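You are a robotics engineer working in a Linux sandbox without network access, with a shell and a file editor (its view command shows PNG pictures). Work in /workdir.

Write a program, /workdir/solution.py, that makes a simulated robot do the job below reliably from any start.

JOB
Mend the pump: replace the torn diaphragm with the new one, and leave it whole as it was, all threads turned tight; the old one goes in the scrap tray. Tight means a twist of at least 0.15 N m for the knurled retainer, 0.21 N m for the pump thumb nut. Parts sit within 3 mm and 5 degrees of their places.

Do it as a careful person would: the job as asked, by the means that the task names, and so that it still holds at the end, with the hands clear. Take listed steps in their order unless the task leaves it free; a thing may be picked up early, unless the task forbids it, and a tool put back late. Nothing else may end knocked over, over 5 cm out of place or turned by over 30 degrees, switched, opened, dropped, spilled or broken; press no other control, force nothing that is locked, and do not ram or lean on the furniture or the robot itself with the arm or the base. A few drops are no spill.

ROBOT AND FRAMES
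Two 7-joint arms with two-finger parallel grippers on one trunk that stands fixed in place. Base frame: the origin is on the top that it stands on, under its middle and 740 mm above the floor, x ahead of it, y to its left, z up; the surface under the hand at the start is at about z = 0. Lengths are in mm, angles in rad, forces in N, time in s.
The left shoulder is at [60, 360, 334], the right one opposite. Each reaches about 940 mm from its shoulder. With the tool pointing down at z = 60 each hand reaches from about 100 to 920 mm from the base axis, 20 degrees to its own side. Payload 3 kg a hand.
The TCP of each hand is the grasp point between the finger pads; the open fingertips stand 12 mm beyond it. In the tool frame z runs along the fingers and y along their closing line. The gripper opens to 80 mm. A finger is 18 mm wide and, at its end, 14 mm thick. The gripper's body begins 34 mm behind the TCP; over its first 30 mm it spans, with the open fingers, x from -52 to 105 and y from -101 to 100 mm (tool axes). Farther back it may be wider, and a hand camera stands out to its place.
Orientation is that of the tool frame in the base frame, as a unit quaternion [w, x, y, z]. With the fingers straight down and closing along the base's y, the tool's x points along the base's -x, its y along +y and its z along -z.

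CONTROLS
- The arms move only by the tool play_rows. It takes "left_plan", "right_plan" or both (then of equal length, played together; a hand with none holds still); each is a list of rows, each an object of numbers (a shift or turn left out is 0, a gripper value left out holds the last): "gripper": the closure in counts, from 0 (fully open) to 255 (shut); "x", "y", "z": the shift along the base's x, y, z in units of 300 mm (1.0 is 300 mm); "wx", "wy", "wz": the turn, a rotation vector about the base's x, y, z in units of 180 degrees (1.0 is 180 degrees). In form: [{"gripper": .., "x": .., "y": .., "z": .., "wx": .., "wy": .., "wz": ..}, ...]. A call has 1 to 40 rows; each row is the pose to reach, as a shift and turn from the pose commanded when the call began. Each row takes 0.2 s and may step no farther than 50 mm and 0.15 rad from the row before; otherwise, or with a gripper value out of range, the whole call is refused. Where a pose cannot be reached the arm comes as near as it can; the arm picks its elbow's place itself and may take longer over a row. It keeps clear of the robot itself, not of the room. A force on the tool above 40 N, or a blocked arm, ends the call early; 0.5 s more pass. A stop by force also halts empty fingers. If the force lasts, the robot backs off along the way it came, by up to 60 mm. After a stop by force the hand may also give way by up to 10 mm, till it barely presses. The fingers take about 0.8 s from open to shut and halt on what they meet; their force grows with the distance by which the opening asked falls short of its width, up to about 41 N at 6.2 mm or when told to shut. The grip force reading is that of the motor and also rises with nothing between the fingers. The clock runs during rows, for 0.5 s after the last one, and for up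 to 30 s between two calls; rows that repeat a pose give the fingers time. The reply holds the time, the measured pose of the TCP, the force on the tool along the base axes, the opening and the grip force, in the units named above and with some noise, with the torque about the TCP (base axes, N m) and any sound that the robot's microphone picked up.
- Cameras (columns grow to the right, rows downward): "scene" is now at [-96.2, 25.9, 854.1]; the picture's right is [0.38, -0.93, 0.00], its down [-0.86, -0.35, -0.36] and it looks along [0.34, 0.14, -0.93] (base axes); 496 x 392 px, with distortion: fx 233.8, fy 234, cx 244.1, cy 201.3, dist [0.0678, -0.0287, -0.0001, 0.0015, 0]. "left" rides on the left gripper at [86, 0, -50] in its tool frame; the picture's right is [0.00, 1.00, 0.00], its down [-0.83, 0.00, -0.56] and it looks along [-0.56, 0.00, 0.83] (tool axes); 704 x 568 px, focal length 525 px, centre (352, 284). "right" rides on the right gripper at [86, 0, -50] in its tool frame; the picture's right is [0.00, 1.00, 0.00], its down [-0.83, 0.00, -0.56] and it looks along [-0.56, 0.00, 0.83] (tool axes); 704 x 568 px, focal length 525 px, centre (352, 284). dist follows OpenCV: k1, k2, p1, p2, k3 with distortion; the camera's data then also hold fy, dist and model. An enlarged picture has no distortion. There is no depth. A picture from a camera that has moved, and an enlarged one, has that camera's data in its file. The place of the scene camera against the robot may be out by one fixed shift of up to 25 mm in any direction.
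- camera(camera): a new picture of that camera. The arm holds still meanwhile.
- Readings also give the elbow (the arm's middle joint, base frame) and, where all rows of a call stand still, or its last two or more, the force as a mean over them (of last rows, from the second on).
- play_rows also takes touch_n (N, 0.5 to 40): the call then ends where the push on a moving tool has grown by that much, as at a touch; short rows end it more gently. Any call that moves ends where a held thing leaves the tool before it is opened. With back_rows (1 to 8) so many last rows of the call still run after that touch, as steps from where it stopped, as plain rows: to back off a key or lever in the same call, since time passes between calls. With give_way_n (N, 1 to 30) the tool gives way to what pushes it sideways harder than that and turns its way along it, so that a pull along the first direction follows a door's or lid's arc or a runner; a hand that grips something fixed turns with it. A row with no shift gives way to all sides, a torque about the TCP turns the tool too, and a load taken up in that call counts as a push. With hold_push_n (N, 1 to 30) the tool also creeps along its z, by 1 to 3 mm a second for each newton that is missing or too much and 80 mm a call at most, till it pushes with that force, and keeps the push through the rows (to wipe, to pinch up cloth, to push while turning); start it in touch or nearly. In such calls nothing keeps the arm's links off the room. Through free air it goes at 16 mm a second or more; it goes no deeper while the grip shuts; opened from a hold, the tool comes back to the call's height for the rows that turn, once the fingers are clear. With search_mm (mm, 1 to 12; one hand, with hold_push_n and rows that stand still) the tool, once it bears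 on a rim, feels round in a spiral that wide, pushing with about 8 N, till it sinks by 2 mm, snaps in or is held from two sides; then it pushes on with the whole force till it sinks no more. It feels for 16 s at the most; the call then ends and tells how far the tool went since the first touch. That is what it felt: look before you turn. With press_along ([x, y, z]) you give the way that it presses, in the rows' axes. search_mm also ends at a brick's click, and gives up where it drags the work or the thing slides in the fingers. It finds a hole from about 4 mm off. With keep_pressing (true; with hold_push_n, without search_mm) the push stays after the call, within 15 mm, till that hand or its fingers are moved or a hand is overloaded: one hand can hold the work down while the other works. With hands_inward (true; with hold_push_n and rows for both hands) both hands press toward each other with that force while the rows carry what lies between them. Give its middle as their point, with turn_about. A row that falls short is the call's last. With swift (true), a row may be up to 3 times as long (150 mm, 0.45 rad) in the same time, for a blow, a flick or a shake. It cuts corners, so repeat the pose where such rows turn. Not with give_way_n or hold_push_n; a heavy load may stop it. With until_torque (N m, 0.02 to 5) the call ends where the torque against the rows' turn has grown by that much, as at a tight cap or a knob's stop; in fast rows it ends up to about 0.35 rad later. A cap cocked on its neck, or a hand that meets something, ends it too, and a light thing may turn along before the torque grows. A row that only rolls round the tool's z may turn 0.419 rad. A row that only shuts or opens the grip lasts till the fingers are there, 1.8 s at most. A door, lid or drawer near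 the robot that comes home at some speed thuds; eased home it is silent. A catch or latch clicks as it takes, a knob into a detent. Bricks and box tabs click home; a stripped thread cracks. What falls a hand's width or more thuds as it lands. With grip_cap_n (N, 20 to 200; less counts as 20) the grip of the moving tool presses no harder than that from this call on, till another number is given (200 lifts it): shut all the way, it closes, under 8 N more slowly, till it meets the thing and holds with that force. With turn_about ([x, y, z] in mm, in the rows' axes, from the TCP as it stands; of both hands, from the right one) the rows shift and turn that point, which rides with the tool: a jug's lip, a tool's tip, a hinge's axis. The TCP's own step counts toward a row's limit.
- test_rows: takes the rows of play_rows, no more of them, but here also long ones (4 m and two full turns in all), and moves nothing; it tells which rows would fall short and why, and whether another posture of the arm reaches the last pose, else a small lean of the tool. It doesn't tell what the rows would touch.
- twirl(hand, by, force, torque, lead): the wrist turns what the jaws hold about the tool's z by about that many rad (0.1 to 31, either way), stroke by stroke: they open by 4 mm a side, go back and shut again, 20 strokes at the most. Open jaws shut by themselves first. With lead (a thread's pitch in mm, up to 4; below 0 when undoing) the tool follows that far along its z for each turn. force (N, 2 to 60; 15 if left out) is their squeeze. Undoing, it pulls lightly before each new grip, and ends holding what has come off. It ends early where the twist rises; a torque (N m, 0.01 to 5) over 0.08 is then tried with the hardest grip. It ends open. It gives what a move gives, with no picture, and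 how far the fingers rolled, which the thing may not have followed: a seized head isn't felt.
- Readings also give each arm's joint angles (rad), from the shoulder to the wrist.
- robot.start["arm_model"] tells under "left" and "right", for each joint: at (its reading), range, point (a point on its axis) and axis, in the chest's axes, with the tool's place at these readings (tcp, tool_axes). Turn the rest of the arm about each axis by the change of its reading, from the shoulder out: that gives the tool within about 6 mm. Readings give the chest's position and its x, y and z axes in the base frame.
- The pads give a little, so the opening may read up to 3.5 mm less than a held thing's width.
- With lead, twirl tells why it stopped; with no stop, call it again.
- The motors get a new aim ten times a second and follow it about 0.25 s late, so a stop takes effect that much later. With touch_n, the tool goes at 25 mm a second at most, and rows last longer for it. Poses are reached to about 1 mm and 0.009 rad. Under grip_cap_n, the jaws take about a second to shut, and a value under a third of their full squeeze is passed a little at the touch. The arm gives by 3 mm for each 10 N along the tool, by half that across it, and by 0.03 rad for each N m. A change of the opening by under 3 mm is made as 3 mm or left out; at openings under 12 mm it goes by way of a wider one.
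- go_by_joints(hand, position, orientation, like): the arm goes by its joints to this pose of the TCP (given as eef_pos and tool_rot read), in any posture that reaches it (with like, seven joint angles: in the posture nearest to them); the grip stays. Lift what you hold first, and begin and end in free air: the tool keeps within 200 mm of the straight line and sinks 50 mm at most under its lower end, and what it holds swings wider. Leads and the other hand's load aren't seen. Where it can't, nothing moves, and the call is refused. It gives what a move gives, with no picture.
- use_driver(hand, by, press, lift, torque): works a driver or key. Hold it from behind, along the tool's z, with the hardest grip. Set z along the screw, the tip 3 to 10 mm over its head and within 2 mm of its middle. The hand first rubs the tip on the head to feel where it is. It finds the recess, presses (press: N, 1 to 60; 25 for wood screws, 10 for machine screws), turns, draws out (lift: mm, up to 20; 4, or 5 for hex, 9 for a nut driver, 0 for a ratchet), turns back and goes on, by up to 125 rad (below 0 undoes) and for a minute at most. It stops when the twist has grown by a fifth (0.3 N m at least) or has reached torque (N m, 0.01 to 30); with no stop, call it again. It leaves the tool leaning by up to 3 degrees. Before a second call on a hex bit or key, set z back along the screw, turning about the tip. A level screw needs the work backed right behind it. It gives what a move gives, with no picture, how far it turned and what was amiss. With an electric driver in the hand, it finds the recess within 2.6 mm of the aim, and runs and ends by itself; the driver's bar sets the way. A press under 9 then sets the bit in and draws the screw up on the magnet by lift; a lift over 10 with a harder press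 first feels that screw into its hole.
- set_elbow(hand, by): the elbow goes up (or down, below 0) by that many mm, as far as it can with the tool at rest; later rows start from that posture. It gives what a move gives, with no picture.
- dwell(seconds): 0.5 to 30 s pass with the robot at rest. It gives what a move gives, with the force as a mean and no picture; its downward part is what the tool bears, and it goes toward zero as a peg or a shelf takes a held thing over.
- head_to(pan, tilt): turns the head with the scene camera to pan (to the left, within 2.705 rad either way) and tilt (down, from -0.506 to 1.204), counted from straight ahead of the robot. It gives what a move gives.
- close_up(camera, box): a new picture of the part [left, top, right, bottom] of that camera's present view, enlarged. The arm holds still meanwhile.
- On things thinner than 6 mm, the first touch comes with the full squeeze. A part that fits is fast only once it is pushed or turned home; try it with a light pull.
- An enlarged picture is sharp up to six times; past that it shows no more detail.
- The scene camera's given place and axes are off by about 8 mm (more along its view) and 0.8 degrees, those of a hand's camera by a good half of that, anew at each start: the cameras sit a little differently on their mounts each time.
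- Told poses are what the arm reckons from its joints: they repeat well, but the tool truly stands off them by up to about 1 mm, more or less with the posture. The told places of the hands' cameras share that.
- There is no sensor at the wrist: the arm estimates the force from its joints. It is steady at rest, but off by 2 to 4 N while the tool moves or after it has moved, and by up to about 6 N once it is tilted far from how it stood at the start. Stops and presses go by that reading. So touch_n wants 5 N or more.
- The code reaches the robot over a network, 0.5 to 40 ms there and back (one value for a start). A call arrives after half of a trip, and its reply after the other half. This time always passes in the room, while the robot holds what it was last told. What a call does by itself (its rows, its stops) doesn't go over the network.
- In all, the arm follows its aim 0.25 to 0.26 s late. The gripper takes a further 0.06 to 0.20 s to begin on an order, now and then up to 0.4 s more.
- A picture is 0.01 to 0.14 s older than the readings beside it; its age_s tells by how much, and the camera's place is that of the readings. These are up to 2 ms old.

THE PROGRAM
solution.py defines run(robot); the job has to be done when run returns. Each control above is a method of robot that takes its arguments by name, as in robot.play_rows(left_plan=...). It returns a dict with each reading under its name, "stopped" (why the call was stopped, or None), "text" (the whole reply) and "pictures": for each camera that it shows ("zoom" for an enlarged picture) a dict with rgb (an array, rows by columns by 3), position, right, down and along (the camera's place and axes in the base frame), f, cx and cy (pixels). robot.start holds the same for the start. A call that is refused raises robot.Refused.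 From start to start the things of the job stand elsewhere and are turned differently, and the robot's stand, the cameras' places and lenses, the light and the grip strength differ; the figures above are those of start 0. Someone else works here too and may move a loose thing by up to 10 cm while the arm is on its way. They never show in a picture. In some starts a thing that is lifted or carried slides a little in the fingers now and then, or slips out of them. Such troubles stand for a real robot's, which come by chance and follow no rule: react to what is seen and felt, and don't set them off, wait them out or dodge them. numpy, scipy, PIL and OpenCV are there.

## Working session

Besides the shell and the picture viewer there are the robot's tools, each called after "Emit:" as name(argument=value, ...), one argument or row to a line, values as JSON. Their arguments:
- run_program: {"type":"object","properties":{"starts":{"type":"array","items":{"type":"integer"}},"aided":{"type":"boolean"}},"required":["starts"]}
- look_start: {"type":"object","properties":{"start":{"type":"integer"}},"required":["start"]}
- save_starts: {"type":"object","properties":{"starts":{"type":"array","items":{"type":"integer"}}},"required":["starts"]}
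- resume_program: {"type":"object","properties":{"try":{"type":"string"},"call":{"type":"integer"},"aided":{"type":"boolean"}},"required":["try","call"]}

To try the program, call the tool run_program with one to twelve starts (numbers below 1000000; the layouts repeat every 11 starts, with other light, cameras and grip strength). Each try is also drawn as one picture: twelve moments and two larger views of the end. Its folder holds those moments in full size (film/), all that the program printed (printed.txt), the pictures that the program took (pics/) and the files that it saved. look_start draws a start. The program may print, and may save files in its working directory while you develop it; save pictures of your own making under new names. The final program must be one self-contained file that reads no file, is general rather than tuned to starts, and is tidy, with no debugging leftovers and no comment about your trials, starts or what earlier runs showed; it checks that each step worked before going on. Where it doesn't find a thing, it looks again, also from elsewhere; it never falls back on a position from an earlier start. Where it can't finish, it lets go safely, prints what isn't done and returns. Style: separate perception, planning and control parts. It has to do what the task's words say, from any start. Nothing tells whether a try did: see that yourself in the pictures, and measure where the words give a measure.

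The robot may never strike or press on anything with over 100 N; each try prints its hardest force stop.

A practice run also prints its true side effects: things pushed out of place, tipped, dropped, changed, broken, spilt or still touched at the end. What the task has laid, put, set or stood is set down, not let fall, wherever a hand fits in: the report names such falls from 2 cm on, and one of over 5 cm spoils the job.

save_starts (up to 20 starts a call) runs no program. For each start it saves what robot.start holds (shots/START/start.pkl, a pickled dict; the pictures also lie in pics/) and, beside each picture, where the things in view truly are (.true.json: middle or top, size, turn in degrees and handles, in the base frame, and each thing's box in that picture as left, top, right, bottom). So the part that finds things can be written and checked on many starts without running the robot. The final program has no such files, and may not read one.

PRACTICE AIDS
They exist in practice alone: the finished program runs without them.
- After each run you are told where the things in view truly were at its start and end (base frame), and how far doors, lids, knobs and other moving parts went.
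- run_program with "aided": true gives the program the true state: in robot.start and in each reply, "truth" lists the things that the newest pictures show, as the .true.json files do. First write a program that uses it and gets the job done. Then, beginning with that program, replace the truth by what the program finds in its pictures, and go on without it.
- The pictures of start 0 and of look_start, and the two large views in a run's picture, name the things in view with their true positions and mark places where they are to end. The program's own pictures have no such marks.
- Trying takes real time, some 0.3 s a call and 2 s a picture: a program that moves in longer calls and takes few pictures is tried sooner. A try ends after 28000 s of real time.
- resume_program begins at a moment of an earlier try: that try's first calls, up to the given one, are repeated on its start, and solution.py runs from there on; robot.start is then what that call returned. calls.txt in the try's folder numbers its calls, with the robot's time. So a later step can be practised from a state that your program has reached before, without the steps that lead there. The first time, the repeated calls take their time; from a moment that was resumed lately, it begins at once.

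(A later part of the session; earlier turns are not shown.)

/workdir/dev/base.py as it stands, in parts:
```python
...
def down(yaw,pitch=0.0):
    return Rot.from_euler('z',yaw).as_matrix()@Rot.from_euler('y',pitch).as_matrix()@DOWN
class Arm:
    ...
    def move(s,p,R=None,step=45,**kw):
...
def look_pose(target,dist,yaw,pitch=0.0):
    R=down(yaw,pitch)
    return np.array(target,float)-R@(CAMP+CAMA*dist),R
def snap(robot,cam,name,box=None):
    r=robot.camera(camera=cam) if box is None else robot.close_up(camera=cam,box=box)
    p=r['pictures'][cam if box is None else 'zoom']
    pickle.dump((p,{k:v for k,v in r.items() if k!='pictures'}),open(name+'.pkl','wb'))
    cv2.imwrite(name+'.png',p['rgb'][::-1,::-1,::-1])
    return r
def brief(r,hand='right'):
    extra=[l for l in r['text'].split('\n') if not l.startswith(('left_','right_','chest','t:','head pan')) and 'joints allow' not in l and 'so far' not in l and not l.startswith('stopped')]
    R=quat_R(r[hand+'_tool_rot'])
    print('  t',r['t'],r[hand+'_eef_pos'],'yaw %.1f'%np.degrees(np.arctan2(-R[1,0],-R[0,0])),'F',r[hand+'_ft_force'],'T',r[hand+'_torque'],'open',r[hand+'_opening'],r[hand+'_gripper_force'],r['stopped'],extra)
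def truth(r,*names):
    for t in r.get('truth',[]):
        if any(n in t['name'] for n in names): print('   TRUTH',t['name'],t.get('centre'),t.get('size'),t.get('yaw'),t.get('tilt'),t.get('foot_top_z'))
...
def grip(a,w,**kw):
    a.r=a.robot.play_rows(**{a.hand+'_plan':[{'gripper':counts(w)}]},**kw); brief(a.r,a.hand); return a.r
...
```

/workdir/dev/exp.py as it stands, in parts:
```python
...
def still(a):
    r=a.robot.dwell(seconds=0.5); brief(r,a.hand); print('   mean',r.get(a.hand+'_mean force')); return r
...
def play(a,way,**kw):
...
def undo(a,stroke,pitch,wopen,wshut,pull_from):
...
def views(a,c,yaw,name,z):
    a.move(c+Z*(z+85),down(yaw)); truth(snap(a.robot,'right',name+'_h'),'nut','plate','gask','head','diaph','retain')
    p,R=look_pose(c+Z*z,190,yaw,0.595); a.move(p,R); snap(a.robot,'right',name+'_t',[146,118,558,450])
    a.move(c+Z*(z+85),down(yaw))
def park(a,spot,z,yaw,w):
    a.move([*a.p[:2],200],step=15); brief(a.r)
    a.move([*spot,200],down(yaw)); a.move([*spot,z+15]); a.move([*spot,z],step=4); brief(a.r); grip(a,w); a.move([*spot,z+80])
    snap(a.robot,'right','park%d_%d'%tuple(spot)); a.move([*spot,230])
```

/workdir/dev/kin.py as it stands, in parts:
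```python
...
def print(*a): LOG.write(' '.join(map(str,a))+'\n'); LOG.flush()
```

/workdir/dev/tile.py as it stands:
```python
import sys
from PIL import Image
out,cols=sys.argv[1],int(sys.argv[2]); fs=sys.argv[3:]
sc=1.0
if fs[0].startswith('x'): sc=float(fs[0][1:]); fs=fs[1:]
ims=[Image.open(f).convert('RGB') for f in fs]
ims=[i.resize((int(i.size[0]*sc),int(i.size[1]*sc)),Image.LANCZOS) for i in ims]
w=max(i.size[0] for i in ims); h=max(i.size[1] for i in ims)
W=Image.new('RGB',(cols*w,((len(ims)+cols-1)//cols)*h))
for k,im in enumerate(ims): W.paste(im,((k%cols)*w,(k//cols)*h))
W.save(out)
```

View /workdir/pics/t1.png

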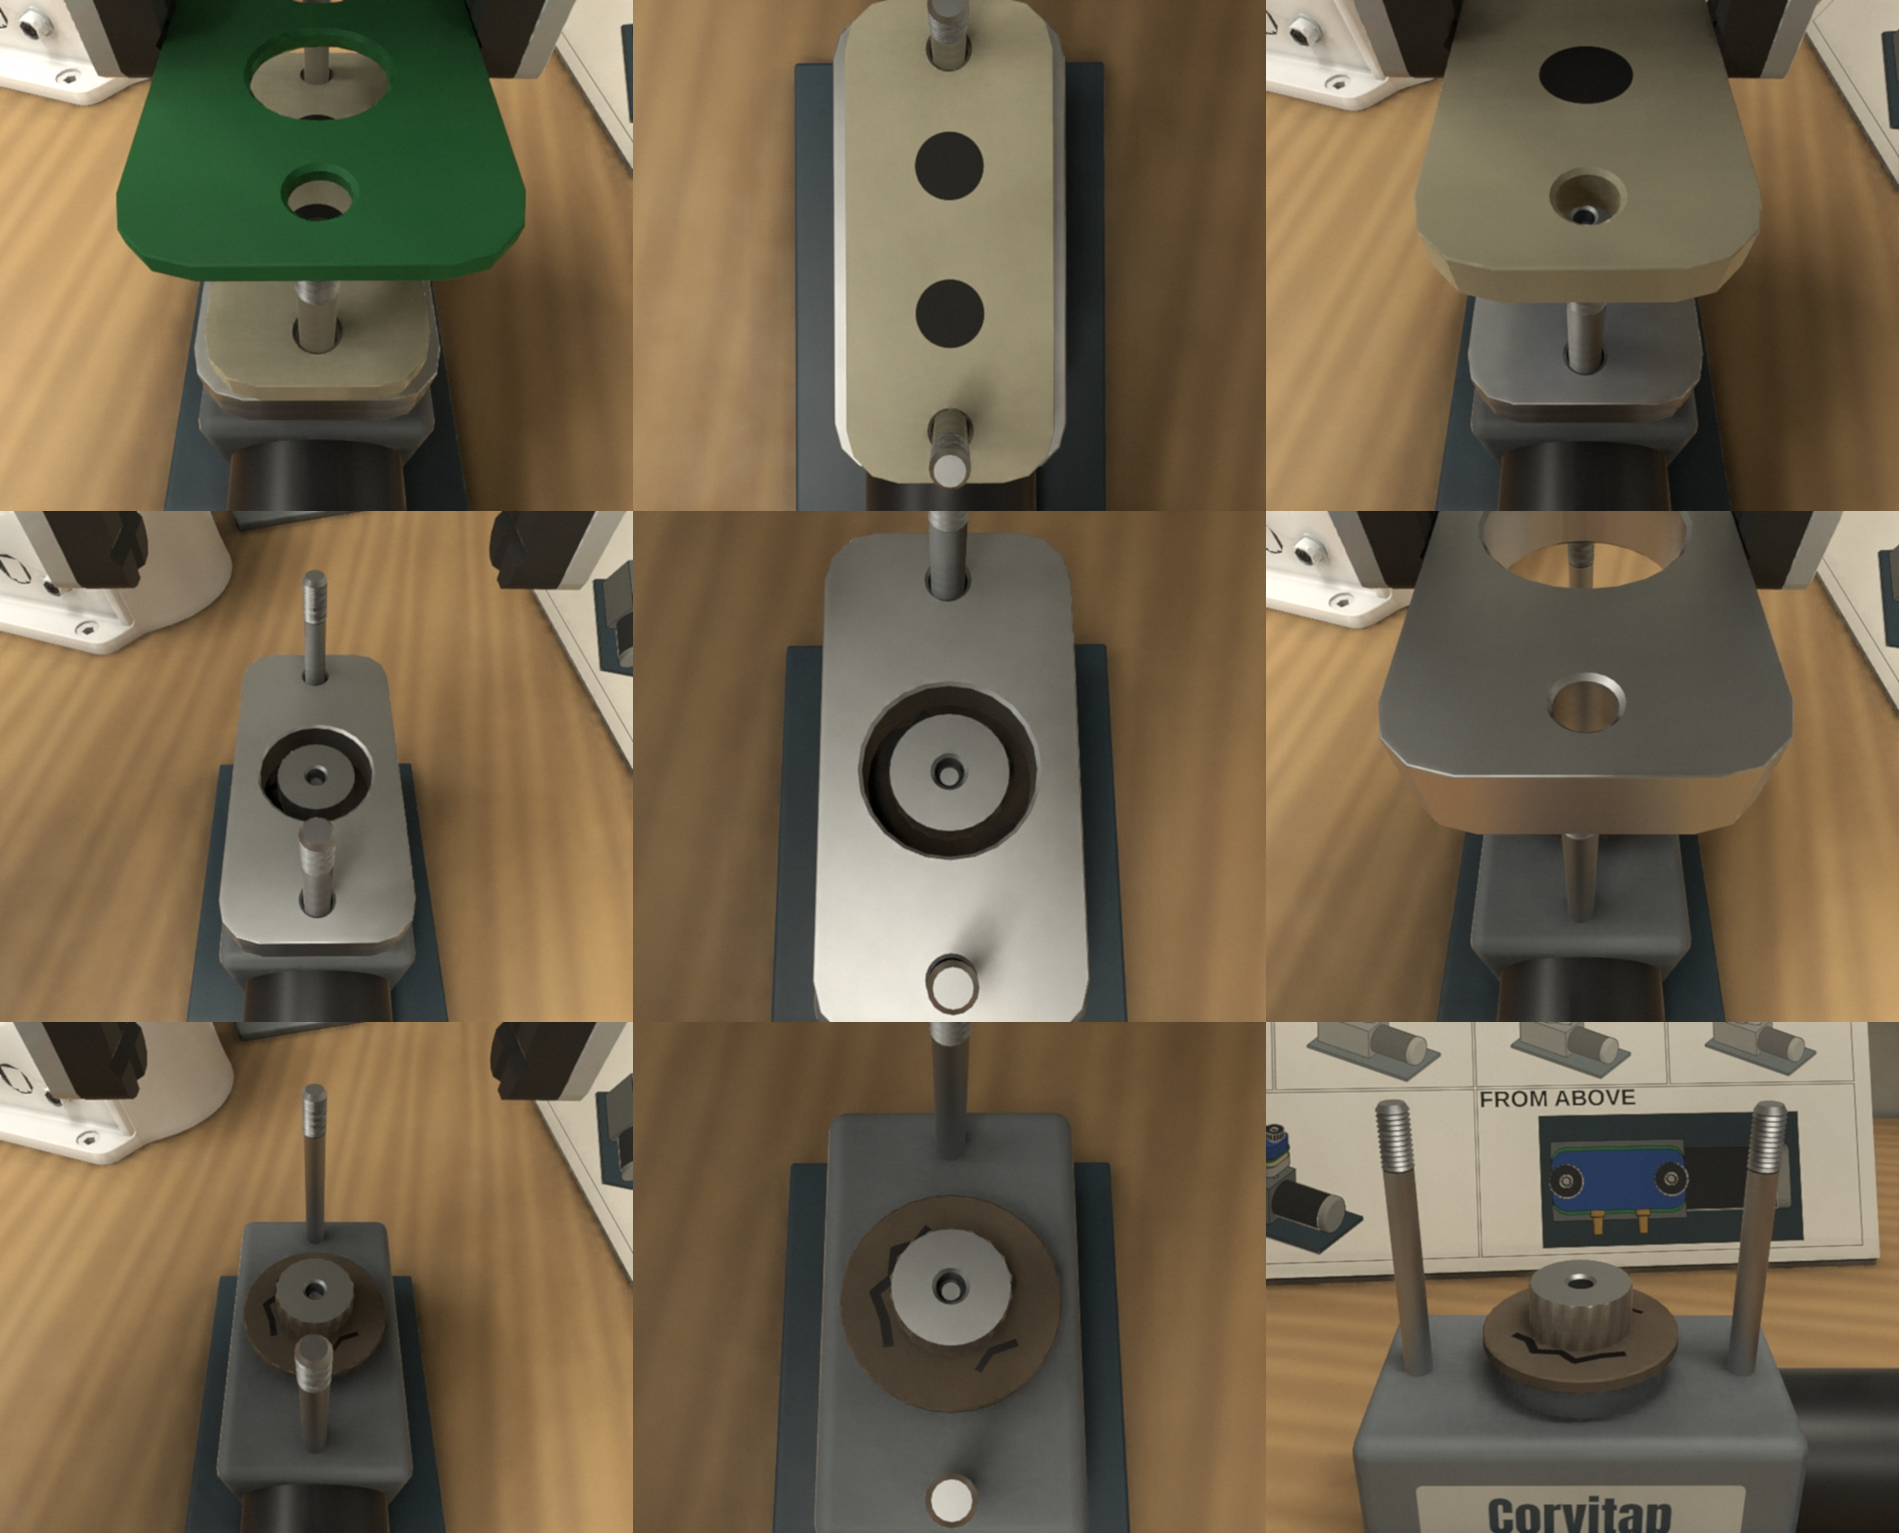

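```bash
cd /workdir
cat dev/base.py dev/kin.py dev/exp.py > solution.py; cat >> solution.py <<'EOF'
import time
def run(robot):
    t0=time.time()
    r=robot.dwell(seconds=0.5); robot.start=r
    a=Arm(robot,'right')
    c=np.array([229.4,123.2,0]); th=np.radians(-83)
    u=np.array([np.cos(th),np.sin(th),0]); yaw=th+np.pi
    a.move(c+Z*170,down(yaw-0.75)); grip(a,40); a.move(c+Z*120,step=20); a.move(c+Z*100,step=5); brief(a.r); snap(robot,'right','ret_grip')
    undo(a,1.5,1.0,35,19,1.5*6.28)
    truth(snap(robot,'right','ret_off'),'retain')
    a.move(a.p+Z*10,down(yaw),step=4); truth(snap(robot,'right','ret_up'),'retain')
    park(a,(300,-20),18,yaw,50)
    a.move(c+Z*230); views(a,c,yaw,'torn',90)
    p,R=look_pose(c+Z*100,210,yaw-1.57,-0.5); a.move(p+Z*60,R); a.move(p,R); r=snap(robot,'right','side0',[146,118,558,450]);  a.move(p+Z*60,R)
    a.move(c+Z*180,down(yaw+0.62)); grip(a,66); a.move(c+Z*110,step=20); a.move(c+Z*88,step=5); brief(a.r); grip(a,0); snap(robot,'right','torn_grip')
    a.move(c+Z*110,step=5); brief(a.r); truth(snap(robot,'right','torn_up'),'torn')
    a.move(c+Z*190);  snap(robot,'right','seat')
    print('time',time.time()-t0)
EOF
```

```text
(no output)
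```

Emit:
resume_program(
  try="013_start8",
  call=159,
  aided=true,
)

```text
start 8: the program ran to its end; ended at 435 s after 63 calls; force stops 2, the hardest at 40 N; side effects: pump torn is still touched; picture: runs/014_start8/film.png
truly, at the start (base frame, mm): pump body middle [235.0, 79.0, 71.0], turned -83.0 degrees; new diaphragm middle [208.0, 511.0, 22.0], turned -66.0 degrees; chamber plate middle [229.0, 124.0, 90.0], turned -83.0 degrees; valve plate middle [229.0, 124.0, 102.0], turned -83.0 degrees; head gasket middle [229.0, 124.0, 109.0], turned -83.0 degrees; pump head middle [219.0, 122.0, 121.0], turned -83.0 degrees; pump thumb nut middle [224.0, 167.0, 139.0], turned -83.0 degrees; pump thumb nut middle [235.0, 80.0, 139.0], turned -83.0 degrees; pump leaflet middle [498.0, 214.0, 133.0], turned -78.0 degrees
truly, at the end (base frame, mm): pump body middle [231.0, 78.0, 71.0], turned -86.0 degrees; new diaphragm middle [208.0, 511.0, 22.0], turned -66.0 degrees; chamber plate middle [540.0, -131.0, 8.0], turned -83.0 degrees; torn diaphragm middle [230.0, 124.0, 182.0], turned -85.0 degrees; pump leaflet middle [498.0, 214.0, 133.0], turned -78.0 degrees; red hose plug middle [316.0, 692.0, 15.0], turned 0.0 degrees; red hose plug middle [354.0, 692.0, 15.0], turned -180.0 degrees; yellow hose plug middle [282.0, 692.0, 15.0], turned -178.0 degrees; blue hose plug middle [388.0, 692.0, 15.0], turned -177.0 degrees; yellow hose plug middle [244.0, 692.0, 15.0], turned -179.0 degrees; blue hose plug middle [426.0, 692.0, 15.0], turned -179.0 degrees; green hose plug middle [460.0, 692.0, 15.0], turned -179.0 degrees; green hose plug middle [498.0, 692.0, 15.0], turned 0.0 degrees; sensor hose board middle [362.0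, 766.0, 4.0], turned -90.0 degrees; red hose middle [335.0, 784.0, 11.0]; spares board middle [160.0, 533.0, 14.0], turned -66.0 degrees
```

```bash
cd /workdir; d=$(ls -d runs/* | tail -1); echo $d; grep -v "^right_\|^chest\|^left_\|^move\|new diaph\|nut\|pump head" $d/log.txt | cut -c1-150; tail -1 $d/calls.txt; python3 dev/tile.py pics/t1.png 3 x0.8 $d/ret_grip.png $d/ret_up.png $d/torn_h.png $d/side0.png $d/torn_up.png $d/park*.png
```

```text
runs/014_start8
  t 294.9 [229.7, 123.9, 170.2] yaw 54.3 F [-0.8, 0.5, 0.6] T [-0.22, -0.1, 0.12] open 39.8 0.0 None []
  t 297.4 [229.8, 123.6, 100.7] yaw 54.3 F [-0.9, 1.1, -0.4] T [-0.25, 0.0, 0.19] open 39.8 0.1 None []
  t 299.4 [227.6, 124.1, 101.3] yaw 140.8 F [-6.0, 4.1, -0.2] T [-0.41, -0.28, 0.2] open 26.0 38.2 None []
turns 0.24 lag -1.06
  t 303.4 [227.8, 123.9, 100.8] yaw 140.6 F [-3.2, 1.8, -0.3] T [-0.04, -0.18, 0.02] open 26.0 38.4 None []
turns 0.48 lag -0.32
  t 306.9 [228.0, 123.9, 101.2] yaw 140.5 F [-4.2, 1.1, 1.0] T [-0.22, -0.06, 0.09] open 25.7 38.6 None []
turns 0.72 lag -0.48
  t 310.7 [227.8, 124.0, 101.6] yaw 140.4 F [-7.1, 2.5, -0.6] T [-0.08, -0.08, 0.14] open 25.7 38.3 None []
turns 0.95 lag -0.65
  t 315.2 [228.3, 123.8, 101.5] yaw 140.6 F [-4.0, 2.7, -0.1] T [-0.09, -0.11, 0.12] open 25.5 38.8 None []
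turns 1.19 lag -0.31
  t 319.3 [228.1, 124.0, 101.9] yaw 140.7 F [-4.7, 2.2, 0.4] T [-0.28, -0.09, 0.17] open 25.7 38.1 None []
turns 1.43 lag -0.47
  t 323.5 [228.0, 124.1, 101.6] yaw 140.6 F [-3.8, 6.1, -8.9] T [-0.05, -0.05, 0.1] open 25.7 38.6 None []
turns 1.67 lag 3.07
  t 328.0 [228.4, 123.8, 102.0] yaw 140.6 F [-4.2, 8.2, -6.6] T [-0.4, -0.19, -0.05] open 25.7 39.3 None []
turns 1.91 lag 2.91
  t 331.9 [228.5, 123.6, 102.5] yaw 140.8 F [-2.4, 3.8, -4.4] T [-0.03, -0.07, 0.03] open 25.7 37.8 None []
turns 2.15 lag 2.65
  t 335.9 [228.7, 123.5, 102.0] yaw 140.4 F [-3.0, 5.2, -6.8] T [-0.09, -0.16, -0.01] open 26.0 38.6 None []
turns 2.39 lag 3.39
  t 339.7 [228.5, 123.6, 102.6] yaw 140.6 F [-1.4, 3.4, -7.5] T [0.03, 0.18, 0.15] open 26.0 39.0 None []
turns 2.63 lag 3.03
  t 343.4 [228.7, 123.6, 102.7] yaw 140.8 F [-2.5, 4.3, -7.1] T [-0.11, -0.11, 0.11] open 26.0 38.0 None []
turns 2.86 lag 3.16
  t 347.4 [228.4, 124.0, 103.6] yaw 140.5 F [-2.7, 5.0, -7.4] T [0.02, -0.17, -0.01] open 26.0 38.2 None []
turns 3.10 lag 2.50
  t 351.3 [228.3, 124.1, 104.0] yaw 140.6 F [-4.2, 4.4, -5.8] T [-0.12, -0.12, 0.1] open 26.0 37.9 None []
turns 3.34 lag 2.34
  t 355.2 [228.6, 123.8, 103.7] yaw 140.5 F [-3.7, 4.8, -7.1] T [-0.06, -0.17, 0.02] open 26.0 38.5 None []
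turns 3.58 lag 2.88
  t 359.2 [228.0, 124.2, 104.1] yaw 140.7 F [-4.0, 6.3, -8.0] T [-0.13, -0.11, 0.03] open 25.7 38.3 None []
turns 3.82 lag 2.72
  t 363.1 [228.6, 123.7, 104.0] yaw 140.7 F [-2.3, 5.3, -8.2] T [-0.08, 0.0, 0.06] open 25.7 38.5 None []
turns 4.06 lag 3.06
  t 367.1 [228.4, 123.9, 103.8] yaw 140.8 F [-3.1, 4.2, -8.1] T [-0.01, -0.17, 0.01] open 25.5 34.5 None []
turns 4.30 lag 3.50
  t 371.2 [228.8, 123.6, 104.5] yaw 140.8 F [-1.2, 5.8, -6.3] T [-0.25, 0.07, 0.14] open 25.7 38.5 None []
turns 4.54 lag 3.04
  t 375.2 [228.4, 123.9, 104.1] yaw 140.6 F [-2.3, 6.3, -8.1] T [-0.32, -0.18, 0.14] open 25.7 38.5 None []
turns 4.77 lag 3.67
  t 379.4 [228.6, 123.9, 105.0] yaw 140.7 F [-2.1, 4.7, -9.1] T [0.02, 0.12, 0.05] open 25.5 31.2 None []
turns 5.01 lag 3.01
  t 383.3 [228.3, 124.0, 104.7] yaw 140.8 F [-1.8, 4.9, -8.0] T [0.01, -0.14, 0.05] open 25.7 38.5 None []
turns 5.25 lag 3.55
  t 387.2 [228.8, 123.7, 105.3] yaw 140.7 F [-1.3, 5.2, -8.6] T [-0.07, 0.03, 0.08] open 25.7 38.4 None []
turns 5.49 lag 3.19
  t 391.2 [228.6, 123.9, 105.1] yaw 140.8 F [-3.2, 4.9, -7.8] T [-0.12, -0.09, 0.01] open 26.0 38.3 None []
turns 5.73 lag 3.63
  t 395.3 [228.8, 123.6, 106.0] yaw 140.6 F [-1.1, 3.9, -5.6] T [-0.12, 0.03, 0.06] open 26.0 38.1 None []
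turns 5.97 lag 2.97
  t 399.3 [229.5, 123.6, 108.4] yaw 140.3 F [-1.6, 0.2, -1.4] T [-0.15, -0.32, -0.09] open 26.0 38.4 None []
turns 6.21 lag 0.81
   TRUTH knurled retainer [231.0, 123.0, 98.0] [27.0, 27.0, 13.0] 6.0 0 [91.0, 104.0]
   TRUTH knurled retainer [231.0, 123.0, 108.0] [27.0, 27.0, 13.0] -37.0 0 [101.0, 114.0]
  t 402.9 [230.2, 123.4, 199.3] yaw 97.5 F [-1.0, 0.6, -1.2] T [-0.13, -0.01, -0.09] open 26.0 38.4 None []
  t 406.5 [304.7, -19.2, 34.4] yaw 97.2 F [-0.6, 1.2, 0.3] T [-0.31, -0.16, 0.1] open 26.0 38.3 stopped in row 4 (right hand): the force on the tool p
  t 408.1 [306.5, -18.5, 28.5] yaw 96.9 F [0.6, -0.1, 1.6] T [-0.05, 0.12, 0.1] open 26.0 38.9 stopped in row 5 (right hand): the force on the tool pa
  t 408.1 [306.5, -18.5, 28.5] yaw 96.9 F [0.6, -0.1, 1.6] T [-0.05, 0.12, 0.1] open 26.0 38.9 stopped in row 5 (right hand): the force on the tool pa
  t 409.2 [310.6, -18.4, 30.5] yaw 96.7 F [10.1, -1.2, 6.2] T [-0.07, 0.43, -0.08] open 48.9 0.1 None []
   TRUTH chamber plate [540.0, -131.0, 8.0] [112.0, 56.0, 16.0] -83.0 0 [0.0, 16.0]
   TRUTH valve plate [271.0, -110.0, 5.0] [112.0, 48.0, 9.0] -83.0 0 [0.0, 9.0]
   TRUTH head gasket [351.0, -100.0, 2.0] [112.0, 56.0, 4.0] -83.0 0 [0.0, 4.0]
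   TRUTH torn diaphragm [228.0, 122.0, 80.0] [52.0, 52.0, 4.0] -86.0 0 [78.0, 82.0]
  t 417.2 [226.1, 148.7, 184.7] yaw 97.0 F [-1.9, 1.7, -0.3] T [-0.32, -0.35, -0.02] open 50.2 0.1 None ['right hand out of reach, approached as far a
  t 428.1 [231.0, 122.9, 178.0] yaw 134.7 F [0.1, 0.8, -0.5] T [-0.2, 0.03, 0.16] open 66.0 0.0 None []
  t 430.9 [231.3, 123.0, 86.3] yaw 134.7 F [-0.7, 1.0, -0.2] T [-0.33, 0.0, 0.21] open 66.0 0.1 None []
  t 432.6 [229.4, 121.7, 86.2] yaw 134.7 F [-6.0, -3.0, 1.3] T [-0.19, -0.11, 0.01] open 50.7 39.5 None []
  t 434.2 [231.7, 123.4, 108.4] yaw 134.6 F [0.2, 1.7, -0.8] T [-0.25, 0.07, -0.09] open 50.7 39.1 None []
   TRUTH torn diaphragm [231.0, 125.0, 103.0] [52.0, 52.0, 4.0] -85.0 2 [99.0, 106.0]
time 245.5394275188446
222 435.3 s camera
```

View /workdir/pics/t1.png

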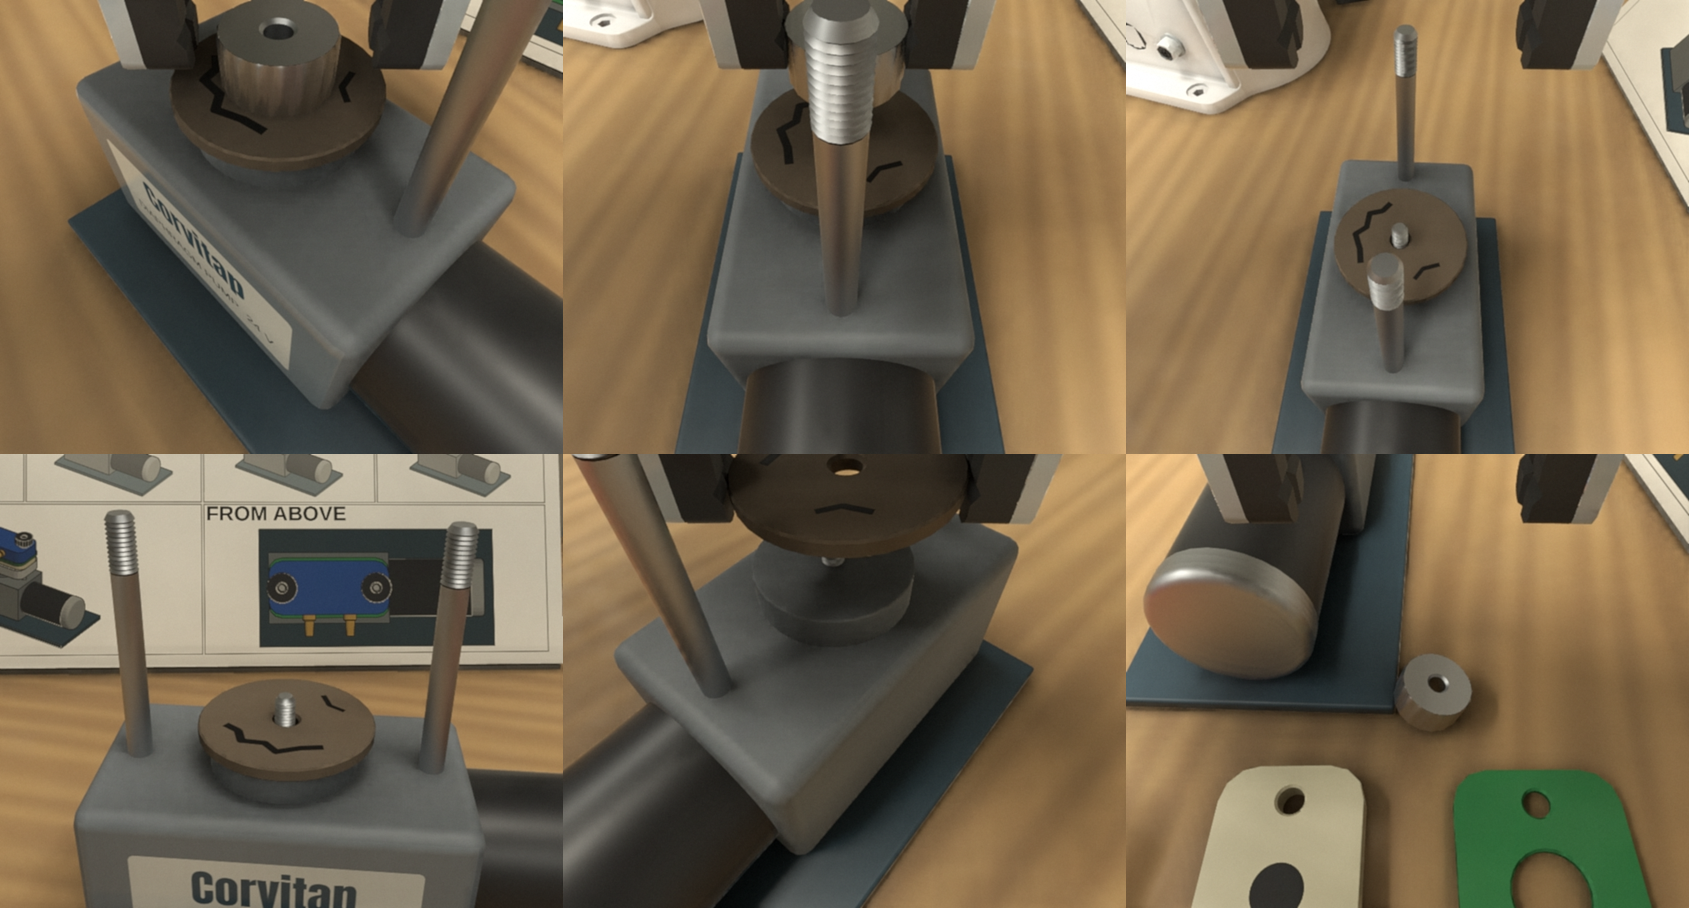

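```bash
cd /workdir
grep -n -E " (39[5-9]|40[0-3])\.[0-9] s" runs/014_start8/calls.txt
cat dev/base.py dev/kin.py dev/exp.py > solution.py; cat >> solution.py <<'EOF'
import time
def run(robot):
    t0=time.time()
    r=robot.dwell(seconds=0.5); robot.start=r
    a=Arm(robot,'right')
    c=np.array([229.4,123.2,0]); th=np.radians(-83)
    u=np.array([np.cos(th),np.sin(th),0]); yaw=th+np.pi
    brief(r)
    a.move([229.0,123.6,113],down(yaw+0.75),step=4); brief(a.r)
    for z in (110,108,106.5,105,103.5):
        a.move([229.0,123.6,z],step=2); brief(a.r)
    truth(snap(robot,'right','on0'),'retain')
    st=1.5; n=4; drop=0.8*st/6.283
    for k in range(3):
        if k: play(a,[(0,0,35)]+[(0,st*i/n,None) for i in range(1,n+1)]+[(0,st,None),(0,st,19)])
        play(a,[(-drop*i/n,-st*i/n,None) for i in range(1,n+1)],until_torque=0.3)
        truth(snap(robot,'right','on%d'%(k+1)),'retain')
        play(a,[(4.5,0,None)]); play(a,[(-4.5,0,None)])
    for k in range(30):
        play(a,[(0,0,35)]+[(0,st*i/n,None) for i in range(1,n+1)]+[(0,st,None),(0,st,19)])
        r=play(a,[(-drop*i/n,-st*i/n,None) for i in range(1,n+1)],until_torque=0.3)
        if r['stopped']: break
    print(r['text'].split('\n')[-3:])
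    truth(snap(robot,'right','on_end'),'retain')
    still(a)
    for k in range(8):
        play(a,[(0,-0.03,None)]); 
    still(a); grip(a,35); still(a)
    truth(snap(robot,'right','on_end2'),'retain')
    print('time',time.time()-t0)
EOF
```

```text
190:190 395.3 s play_rows
191:191 399.3 s play_rows
192:192 399.3 s camera
193:193 401.1 s play_rows
194:194 401.1 s camera
195:195 402.9 s play_rows
```

Emit:
resume_program(
  try="014_start8",
  call=194,
  aided=true,
)

```text
start 8: the program ran to its end; ended at 542 s after 82 calls; force stops 0; side effects: none; picture: runs/015_start8/film.png
truly, at the start (base frame, mm): pump body middle [235.0, 79.0, 71.0], turned -83.0 degrees; new diaphragm middle [208.0, 511.0, 22.0], turned -66.0 degrees; chamber plate middle [229.0, 124.0, 90.0], turned -83.0 degrees; valve plate middle [229.0, 124.0, 102.0], turned -83.0 degrees; head gasket middle [229.0, 124.0, 109.0], turned -83.0 degrees; pump head middle [219.0, 122.0, 121.0], turned -83.0 degrees; pump thumb nut middle [224.0, 167.0, 139.0], turned -83.0 degrees; pump thumb nut middle [235.0, 80.0, 139.0], turned -83.0 degrees; pump leaflet middle [498.0, 214.0, 133.0], turned -78.0 degrees
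truly, at the end (base frame, mm): pump body middle [235.0, 78.0, 71.0], turned -83.0 degrees; new diaphragm middle [208.0, 511.0, 22.0], turned -66.0 degrees; chamber plate middle [540.0, -131.0, 8.0], turned -83.0 degrees; valve plate middle [271.0, -110.0, 5.0], turned -83.0 degrees; head gasket middle [351.0, -100.0, 2.0], turned -83.0 degrees; pump head middle [439.0, -132.0, 10.0], turned -83.0 degrees; knurled retainer middle [229.0, 123.0, 88.0], turned -13.0 degrees; pump thumb nut middle [389.0, -190.0, 9.0], turned -170.0 degrees; pump thumb nut middle [330.0, -192.0, 9.0], turned -5.0 degrees; torn diaphragm middle [230.0, 123.0, 80.0], turned -83.0 degrees; pump scrap top [127.0, -140.0, 4.0], turned -90.0 degrees; pump leaflet middle [498.0, 214.0, 133.0], turned -78.0 degrees; scrap tray middle [127.0, -140.0, 18.0], turned -90.0 degrees; red hose plug middle [316.0, 692.0, 15.0], turned 0.0 degrees; red hose plug middle [354.0, 692.0, 15.0], turned -180.0 degrees; yellow hose plug middle [282.0, 692.0, 15.0], turned -178.0 degrees
```

```bash
cd /workdir; d=$(ls -d runs/* | tail -1); echo $d; grep -v "^right_\|^chest\|^left_\|^move\|new diaph\|nut\|pump head" $d/log.txt | cut -c1-250 | awk 'NR<26 || !/yaw 140/'; tail -1 $d/calls.txt
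```

```text
runs/015_start8
  t 402.2 [229.8, 123.5, 118.8] yaw 97.5 F [-1.1, 0.7, -1.5] T [-0.17, 0.07, -0.02] open 26.0 38.4 None []
  t 404.0 [229.3, 123.8, 112.5] yaw 139.7 F [-2.2, 0.6, -0.9] T [-0.11, -0.18, 0.12] open 26.0 38.5 None []
  t 404.9 [229.4, 123.9, 109.4] yaw 139.5 F [-2.2, 1.1, -0.7] T [-0.27, -0.12, 0.18] open 26.0 38.5 None []
  t 405.7 [229.2, 123.9, 107.8] yaw 139.5 F [-2.0, 1.3, -1.0] T [-0.23, -0.24, 0.18] open 26.0 38.5 None []
  t 406.4 [228.8, 123.7, 105.7] yaw 139.5 F [-3.2, 1.3, -0.8] T [-0.31, -0.31, 0.05] open 26.0 38.6 None []
  t 407.2 [228.8, 123.7, 105.7] yaw 139.5 F [-3.3, 0.0, 2.7] T [-0.34, -0.33, 0.05] open 26.0 38.6 None []
  t 407.9 [228.8, 123.7, 105.7] yaw 139.5 F [-3.6, -1.0, 5.4] T [-0.36, -0.32, 0.05] open 26.0 38.1 None []
   TRUTH knurled retainer [230.0, 123.0, 94.0] [27.0, 27.0, 13.0] 5.0 0 [88.0, 101.0]
  t 409.3 [229.3, 123.7, 105.3] yaw 53.9 F [-2.3, -1.7, 5.2] T [-0.38, -0.06, 0.24] open 26.0 38.1 None []
   TRUTH knurled retainer [230.0, 123.0, 94.0] [27.0, 27.0, 13.0] -80.0 0 [88.0, 101.0]
  t 410.1 [229.3, 123.7, 105.4] yaw 53.9 F [-0.7, 2.0, -6.0] T [-0.32, -0.07, 0.23] open 26.0 38.1 None []
  t 410.9 [229.3, 123.7, 105.3] yaw 53.9 F [-2.4, -2.2, 4.9] T [-0.39, -0.06, 0.24] open 26.0 38.4 None []
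  t 414.2 [228.8, 123.7, 102.9] yaw 139.8 F [-0.1, 0.9, 0.4] T [0.0, 0.14, 0.03] open 26.0 38.4 None []
  t 415.6 [229.6, 124.0, 102.7] yaw 53.9 F [-0.3, 2.2, -1.3] T [-0.38, -0.1, 0.18] open 26.0 38.7 None []
   TRUTH knurled retainer [230.0, 123.0, 94.0] [27.0, 27.0, 13.0] -166.0 0 [87.0, 100.0]
  t 416.4 [229.4, 123.9, 102.7] yaw 54.0 F [1.5, 8.4, -17.7] T [-0.34, -0.04, 0.25] open 26.0 38.5 None []
  t 417.1 [229.3, 123.9, 102.7] yaw 54.1 F [-0.3, 2.2, -1.3] T [-0.48, -0.05, 0.24] open 26.0 38.3 None []
  t 420.5 [228.4, 123.7, 103.1] yaw 140.0 F [-0.1, 0.9, -0.7] T [-0.27, 0.15, 0.12] open 26.0 38.4 None []
  t 421.8 [228.9, 123.8, 102.8] yaw 53.7 F [-1.2, 0.1, 1.1] T [-0.1, -0.19, -0.06] open 26.0 39.0 None []
   TRUTH knurled retainer [230.0, 123.0, 94.0] [27.0, 27.0, 13.0] 108.0 0 [87.0, 100.0]
  t 422.6 [228.9, 123.8, 102.8] yaw 53.9 F [0.2, 3.8, -10.2] T [-0.06, -0.2, -0.08] open 26.0 38.4 None []
  t 423.4 [228.9, 123.8, 102.8] yaw 53.9 F [-1.8, -0.3, 1.0] T [-0.12, -0.18, -0.09] open 26.0 38.2 None []
  t 426.7 [228.4, 123.7, 102.2] yaw 139.6 F [-1.2, 0.2, -0.4] T [-0.16, -0.03, 0.0] open 25.7 38.1 None []
  t 429.2 [229.0, 123.7, 101.9] yaw 53.9 F [-1.2, 1.1, -1.2] T [-0.16, -0.28, 0.09] open 25.7 38.5 None []
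  t 433.3 [228.7, 123.6, 103.1] yaw 140.0 F [-1.1, 0.3, -0.3] T [-0.1, -0.07, 0.06] open 25.5 30.5 None []
  t 434.6 [228.9, 123.5, 102.7] yaw 53.6 F [0.6, 2.2, -1.4] T [-0.28, 0.06, 0.09] open 25.5 30.9 None []
  t 437.2 [228.7, 123.3, 102.1] yaw 139.8 F [-1.0, 0.2, 0.3] T [-0.3, -0.07, 0.01] open 25.7 38.3 None []
  t 438.5 [228.4, 123.3, 101.8] yaw 53.4 F [-1.1, -3.8, 0.8] T [0.02, 0.23, 0.16] open 25.7 38.3 None []
  t 442.0 [228.8, 123.3, 101.8] yaw 139.9 F [-2.4, 1.6, -2.0] T [-0.39, -0.16, 0.12] open 25.7 38.4 None []
  t 443.4 [228.4, 123.3, 101.2] yaw 53.5 F [-0.8, -2.0, -1.2] T [-0.09, -0.05, -0.05] open 25.7 38.4 None []
  t 446.4 [228.5, 123.6, 101.5] yaw 139.9 F [-0.1, 1.2, 0.5] T [-0.16, -0.04, 0.17] open 25.5 31.4 None []
  t 447.7 [228.6, 123.6, 101.2] yaw 53.6 F [0.5, 1.3, -0.5] T [-0.27, 0.11, 0.1] open 25.5 30.3 None []
  t 452.4 [228.7, 123.8, 101.0] yaw 53.7 F [-0.5, 0.2, 0.3] T [-0.16, -0.19, 0.07] open 25.7 38.4 None []
  t 455.7 [228.4, 123.8, 101.1] yaw 139.7 F [-3.5, 1.4, -2.1] T [-0.21, -0.12, 0.07] open 25.7 38.4 None []
  t 457.0 [228.7, 123.8, 100.8] yaw 53.6 F [-0.9, 1.7, -1.4] T [-0.44, -0.03, 0.04] open 25.7 38.2 None []
  t 459.8 [228.5, 123.7, 100.9] yaw 139.7 F [0.3, -0.7, 0.4] T [-0.15, 0.09, 0.04] open 26.0 39.2 None []
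  t 461.1 [228.8, 123.3, 100.7] yaw 53.6 F [-0.8, -0.6, -1.3] T [-0.13, -0.23, -0.02] open 26.0 38.6 None []
  t 464.6 [228.6, 123.4, 101.3] yaw 139.7 F [-1.1, 0.2, 0.0] T [-0.19, -0.25, 0.16] open 26.0 38.2 None []
  t 465.9 [228.7, 123.4, 100.9] yaw 53.7 F [-1.4, 0.7, -0.2] T [-0.18, -0.01, 0.01] open 26.0 38.5 None []
  t 469.0 [229.0, 123.1, 100.8] yaw 139.8 F [-0.5, 0.3, 0.0] T [-0.37, 0.15, 0.22] open 26.0 38.8 None []
  t 470.3 [228.4, 123.1, 100.6] yaw 53.5 F [-3.3, -1.4, 0.1] T [-0.28, -0.01, 0.16] open 26.0 38.1 None []
  t 473.1 [228.9, 123.3, 100.7] yaw 139.8 F [-1.3, 2.4, -1.0] T [-0.35, -0.01, 0.03] open 26.0 38.1 None []
  t 474.8 [228.5, 123.2, 100.3] yaw 53.4 F [-2.2, -1.3, -0.7] T [-0.38, -0.1, -0.01] open 26.0 37.8 None []
  t 478.0 [229.2, 122.9, 100.8] yaw 139.7 F [-0.8, 3.2, 1.4] T [-0.64, 0.0, 0.12] open 26.0 38.5 None []
  t 479.4 [228.6, 123.0, 100.1] yaw 53.5 F [-2.2, -3.2, 1.0] T [0.05, -0.13, 0.2] open 26.0 38.6 None []
  t 482.1 [228.8, 123.5, 100.2] yaw 139.9 F [-1.6, 2.1, 1.6] T [-0.39, 0.06, 0.06] open 25.7 38.6 None []
  t 483.7 [228.9, 123.5, 99.8] yaw 53.7 F [-0.1, 0.7, 0.3] T [-0.05, -0.03, -0.03] open 25.7 38.4 None []
  t 488.2 [228.6, 123.0, 99.5] yaw 53.6 F [-2.4, -2.3, -1.0] T [-0.03, 0.25, 0.02] open 25.7 38.5 None []
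  t 491.6 [228.8, 123.3, 99.5] yaw 139.8 F [-0.9, -1.7, 1.4] T [-0.08, -0.12, 0.1] open 25.5 37.8 None []
  t 492.9 [228.7, 123.3, 99.2] yaw 53.7 F [-2.0, 1.1, -0.9] T [-0.18, -0.35, 0.03] open 25.5 38.5 None []
  t 496.6 [228.7, 123.4, 99.3] yaw 139.8 F [-0.6, 0.8, 0.0] T [-0.24, 0.01, -0.01] open 25.7 38.5 None []
  t 498.3 [228.8, 123.3, 99.0] yaw 53.7 F [-1.4, -0.1, -0.9] T [0.04, 0.01, -0.04] open 25.7 38.8 None []
  t 501.7 [229.0, 123.0, 99.3] yaw 139.9 F [-2.3, -4.0, 0.6] T [-0.23, 0.16, 0.14] open 25.5 38.4 None []
  t 503.1 [228.4, 122.9, 99.0] yaw 53.6 F [-1.5, -4.2, 0.7] T [-0.13, 0.03, 0.14] open 25.5 37.8 None []
  t 507.7 [228.5, 123.1, 99.0] yaw 53.6 F [-2.0, -1.5, -0.4] T [-0.28, -0.05, -0.01] open 25.7 38.5 None []
  t 511.2 [228.5, 123.3, 99.3] yaw 139.9 F [-0.6, 0.2, -1.3] T [-0.04, -0.1, 0.26] open 25.7 38.0 None []
  t 512.5 [228.4, 123.2, 98.9] yaw 53.5 F [-7.0, -4.4, 1.6] T [0.01, -0.19, -0.01] open 25.7 37.9 None []
  t 516.2 [228.8, 123.1, 98.6] yaw 139.7 F [-2.6, -2.9, 1.2] T [-0.13, 0.02, 0.08] open 26.0 37.9 None []
  t 517.5 [228.3, 123.0, 98.0] yaw 53.7 F [-2.3, -2.7, -0.8] T [-0.18, 0.26, 0.13] open 26.0 38.6 None []
  t 520.8 [228.9, 123.1, 98.3] yaw 139.8 F [-2.5, -3.0, 1.0] T [-0.08, -0.04, 0.01] open 26.0 37.9 None []
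  t 522.6 [228.1, 122.5, 98.0] yaw 53.8 F [-4.0, -2.7, 1.5] T [-0.16, 0.1, 0.08] open 26.0 38.8 None []
  t 525.7 [228.9, 123.1, 98.1] yaw 139.7 F [-0.2, -0.7, 0.0] T [-0.32, 0.14, -0.04] open 26.0 38.3 None []
  t 527.5 [228.0, 122.9, 97.7] yaw 54.3 F [-1.7, -3.5, 1.1] T [-0.17, -0.06, 0.06] open 26.0 38.8 None []
  t 531.2 [228.3, 123.2, 98.1] yaw 139.8 F [-2.7, -3.5, 1.9] T [-0.01, -0.03, 0.06] open 26.0 38.5 None []
  t 532.3 [228.5, 123.4, 98.3] yaw 108.1 F [-2.0, -2.8, 3.2] T [-0.01, -0.07, 0.29] open 25.7 37.0 stopped in row 3 (right hand): the torque grew by the amount asked; the commanded pose is now the measured one []
['chest axes: [[1.0, 0.0, 0.0], [0.0, 1.0, 0.0], [0.0, 0.0, 1.0]]', 'stops so far: 1, the hardest at 40 N', 'stopped in row 3 (right hand): the torque grew by the amount asked; the commanded pose is now the measured one']
   TRUTH knurled retainer [229.0, 123.0, 88.0] [27.0, 27.0, 13.0] -13.0 0 [82.0, 95.0]
  t 533.4 [228.5, 123.4, 98.3] yaw 108.2 F [-1.0, -2.4, 2.5] T [0.03, 0.02, 0.29] open 25.7 36.7 None []
   mean [-0.15, -0.56, 0.79]
  t 534.1 [228.5, 123.5, 98.3] yaw 107.2 F [-0.8, -1.8, 1.5] T [0.09, -0.17, 0.55] open 25.7 37.7 None []
  t 534.9 [228.4, 123.6, 98.2] yaw 105.6 F [0.4, 0.0, -0.5] T [-0.08, 0.14, 0.61] open 25.7 36.2 None []
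  t 535.6 [228.4, 123.8, 98.2] yaw 103.4 F [-0.5, -0.1, 0.5] T [-0.08, -0.26, 0.24] open 25.5 36.5 None []
  t 536.4 [228.5, 123.5, 98.2] yaw 101.9 F [3.6, 4.6, -0.4] T [-0.14, 0.31, 0.17] open 25.5 36.4 None []
  t 537.1 [228.5, 123.3, 98.2] yaw 99.9 F [-0.3, -0.4, -0.8] T [-0.03, 0.06, 0.18] open 25.7 37.2 None []
  t 537.9 [228.5, 123.2, 98.2] yaw 98.4 F [-1.1, 0.2, -1.0] T [-0.06, -0.08, 0.23] open 25.7 37.1 None []
  t 538.6 [228.6, 123.2, 98.2] yaw 96.7 F [-1.2, -0.4, 0.2] T [-0.04, -0.42, 0.13] open 25.5 36.6 None []
  t 539.4 [228.5, 123.3, 98.2] yaw 94.8 F [0.9, 0.6, 0.1] T [-0.24, 0.11, 0.14] open 25.5 36.7 None []
  t 540.4 [228.5, 123.2, 98.2] yaw 94.5 F [-0.9, 0.8, 0.4] T [-0.21, 0.15, 0.02] open 25.5 36.1 None []
   mean [0.14, 0.83, 0.67]
  t 541.4 [228.5, 123.2, 98.1] yaw 94.5 F [-0.6, 0.6, 0.0] T [-0.21, -0.04, -0.06] open 35.6 0.1 None []
  t 542.4 [228.5, 123.2, 98.1] yaw 94.5 F [-0.6, 0.6, 0.1] T [-0.2, -0.05, -0.06] open 35.6 0.0 None []
   mean [-0.66, 0.61, 0.02]
   TRUTH knurled retainer [229.0, 123.0, 88.0] [27.0, 27.0, 13.0] -13.0 0 [82.0, 95.0]
time 232.73464512825012
276 542.4 s camera
```

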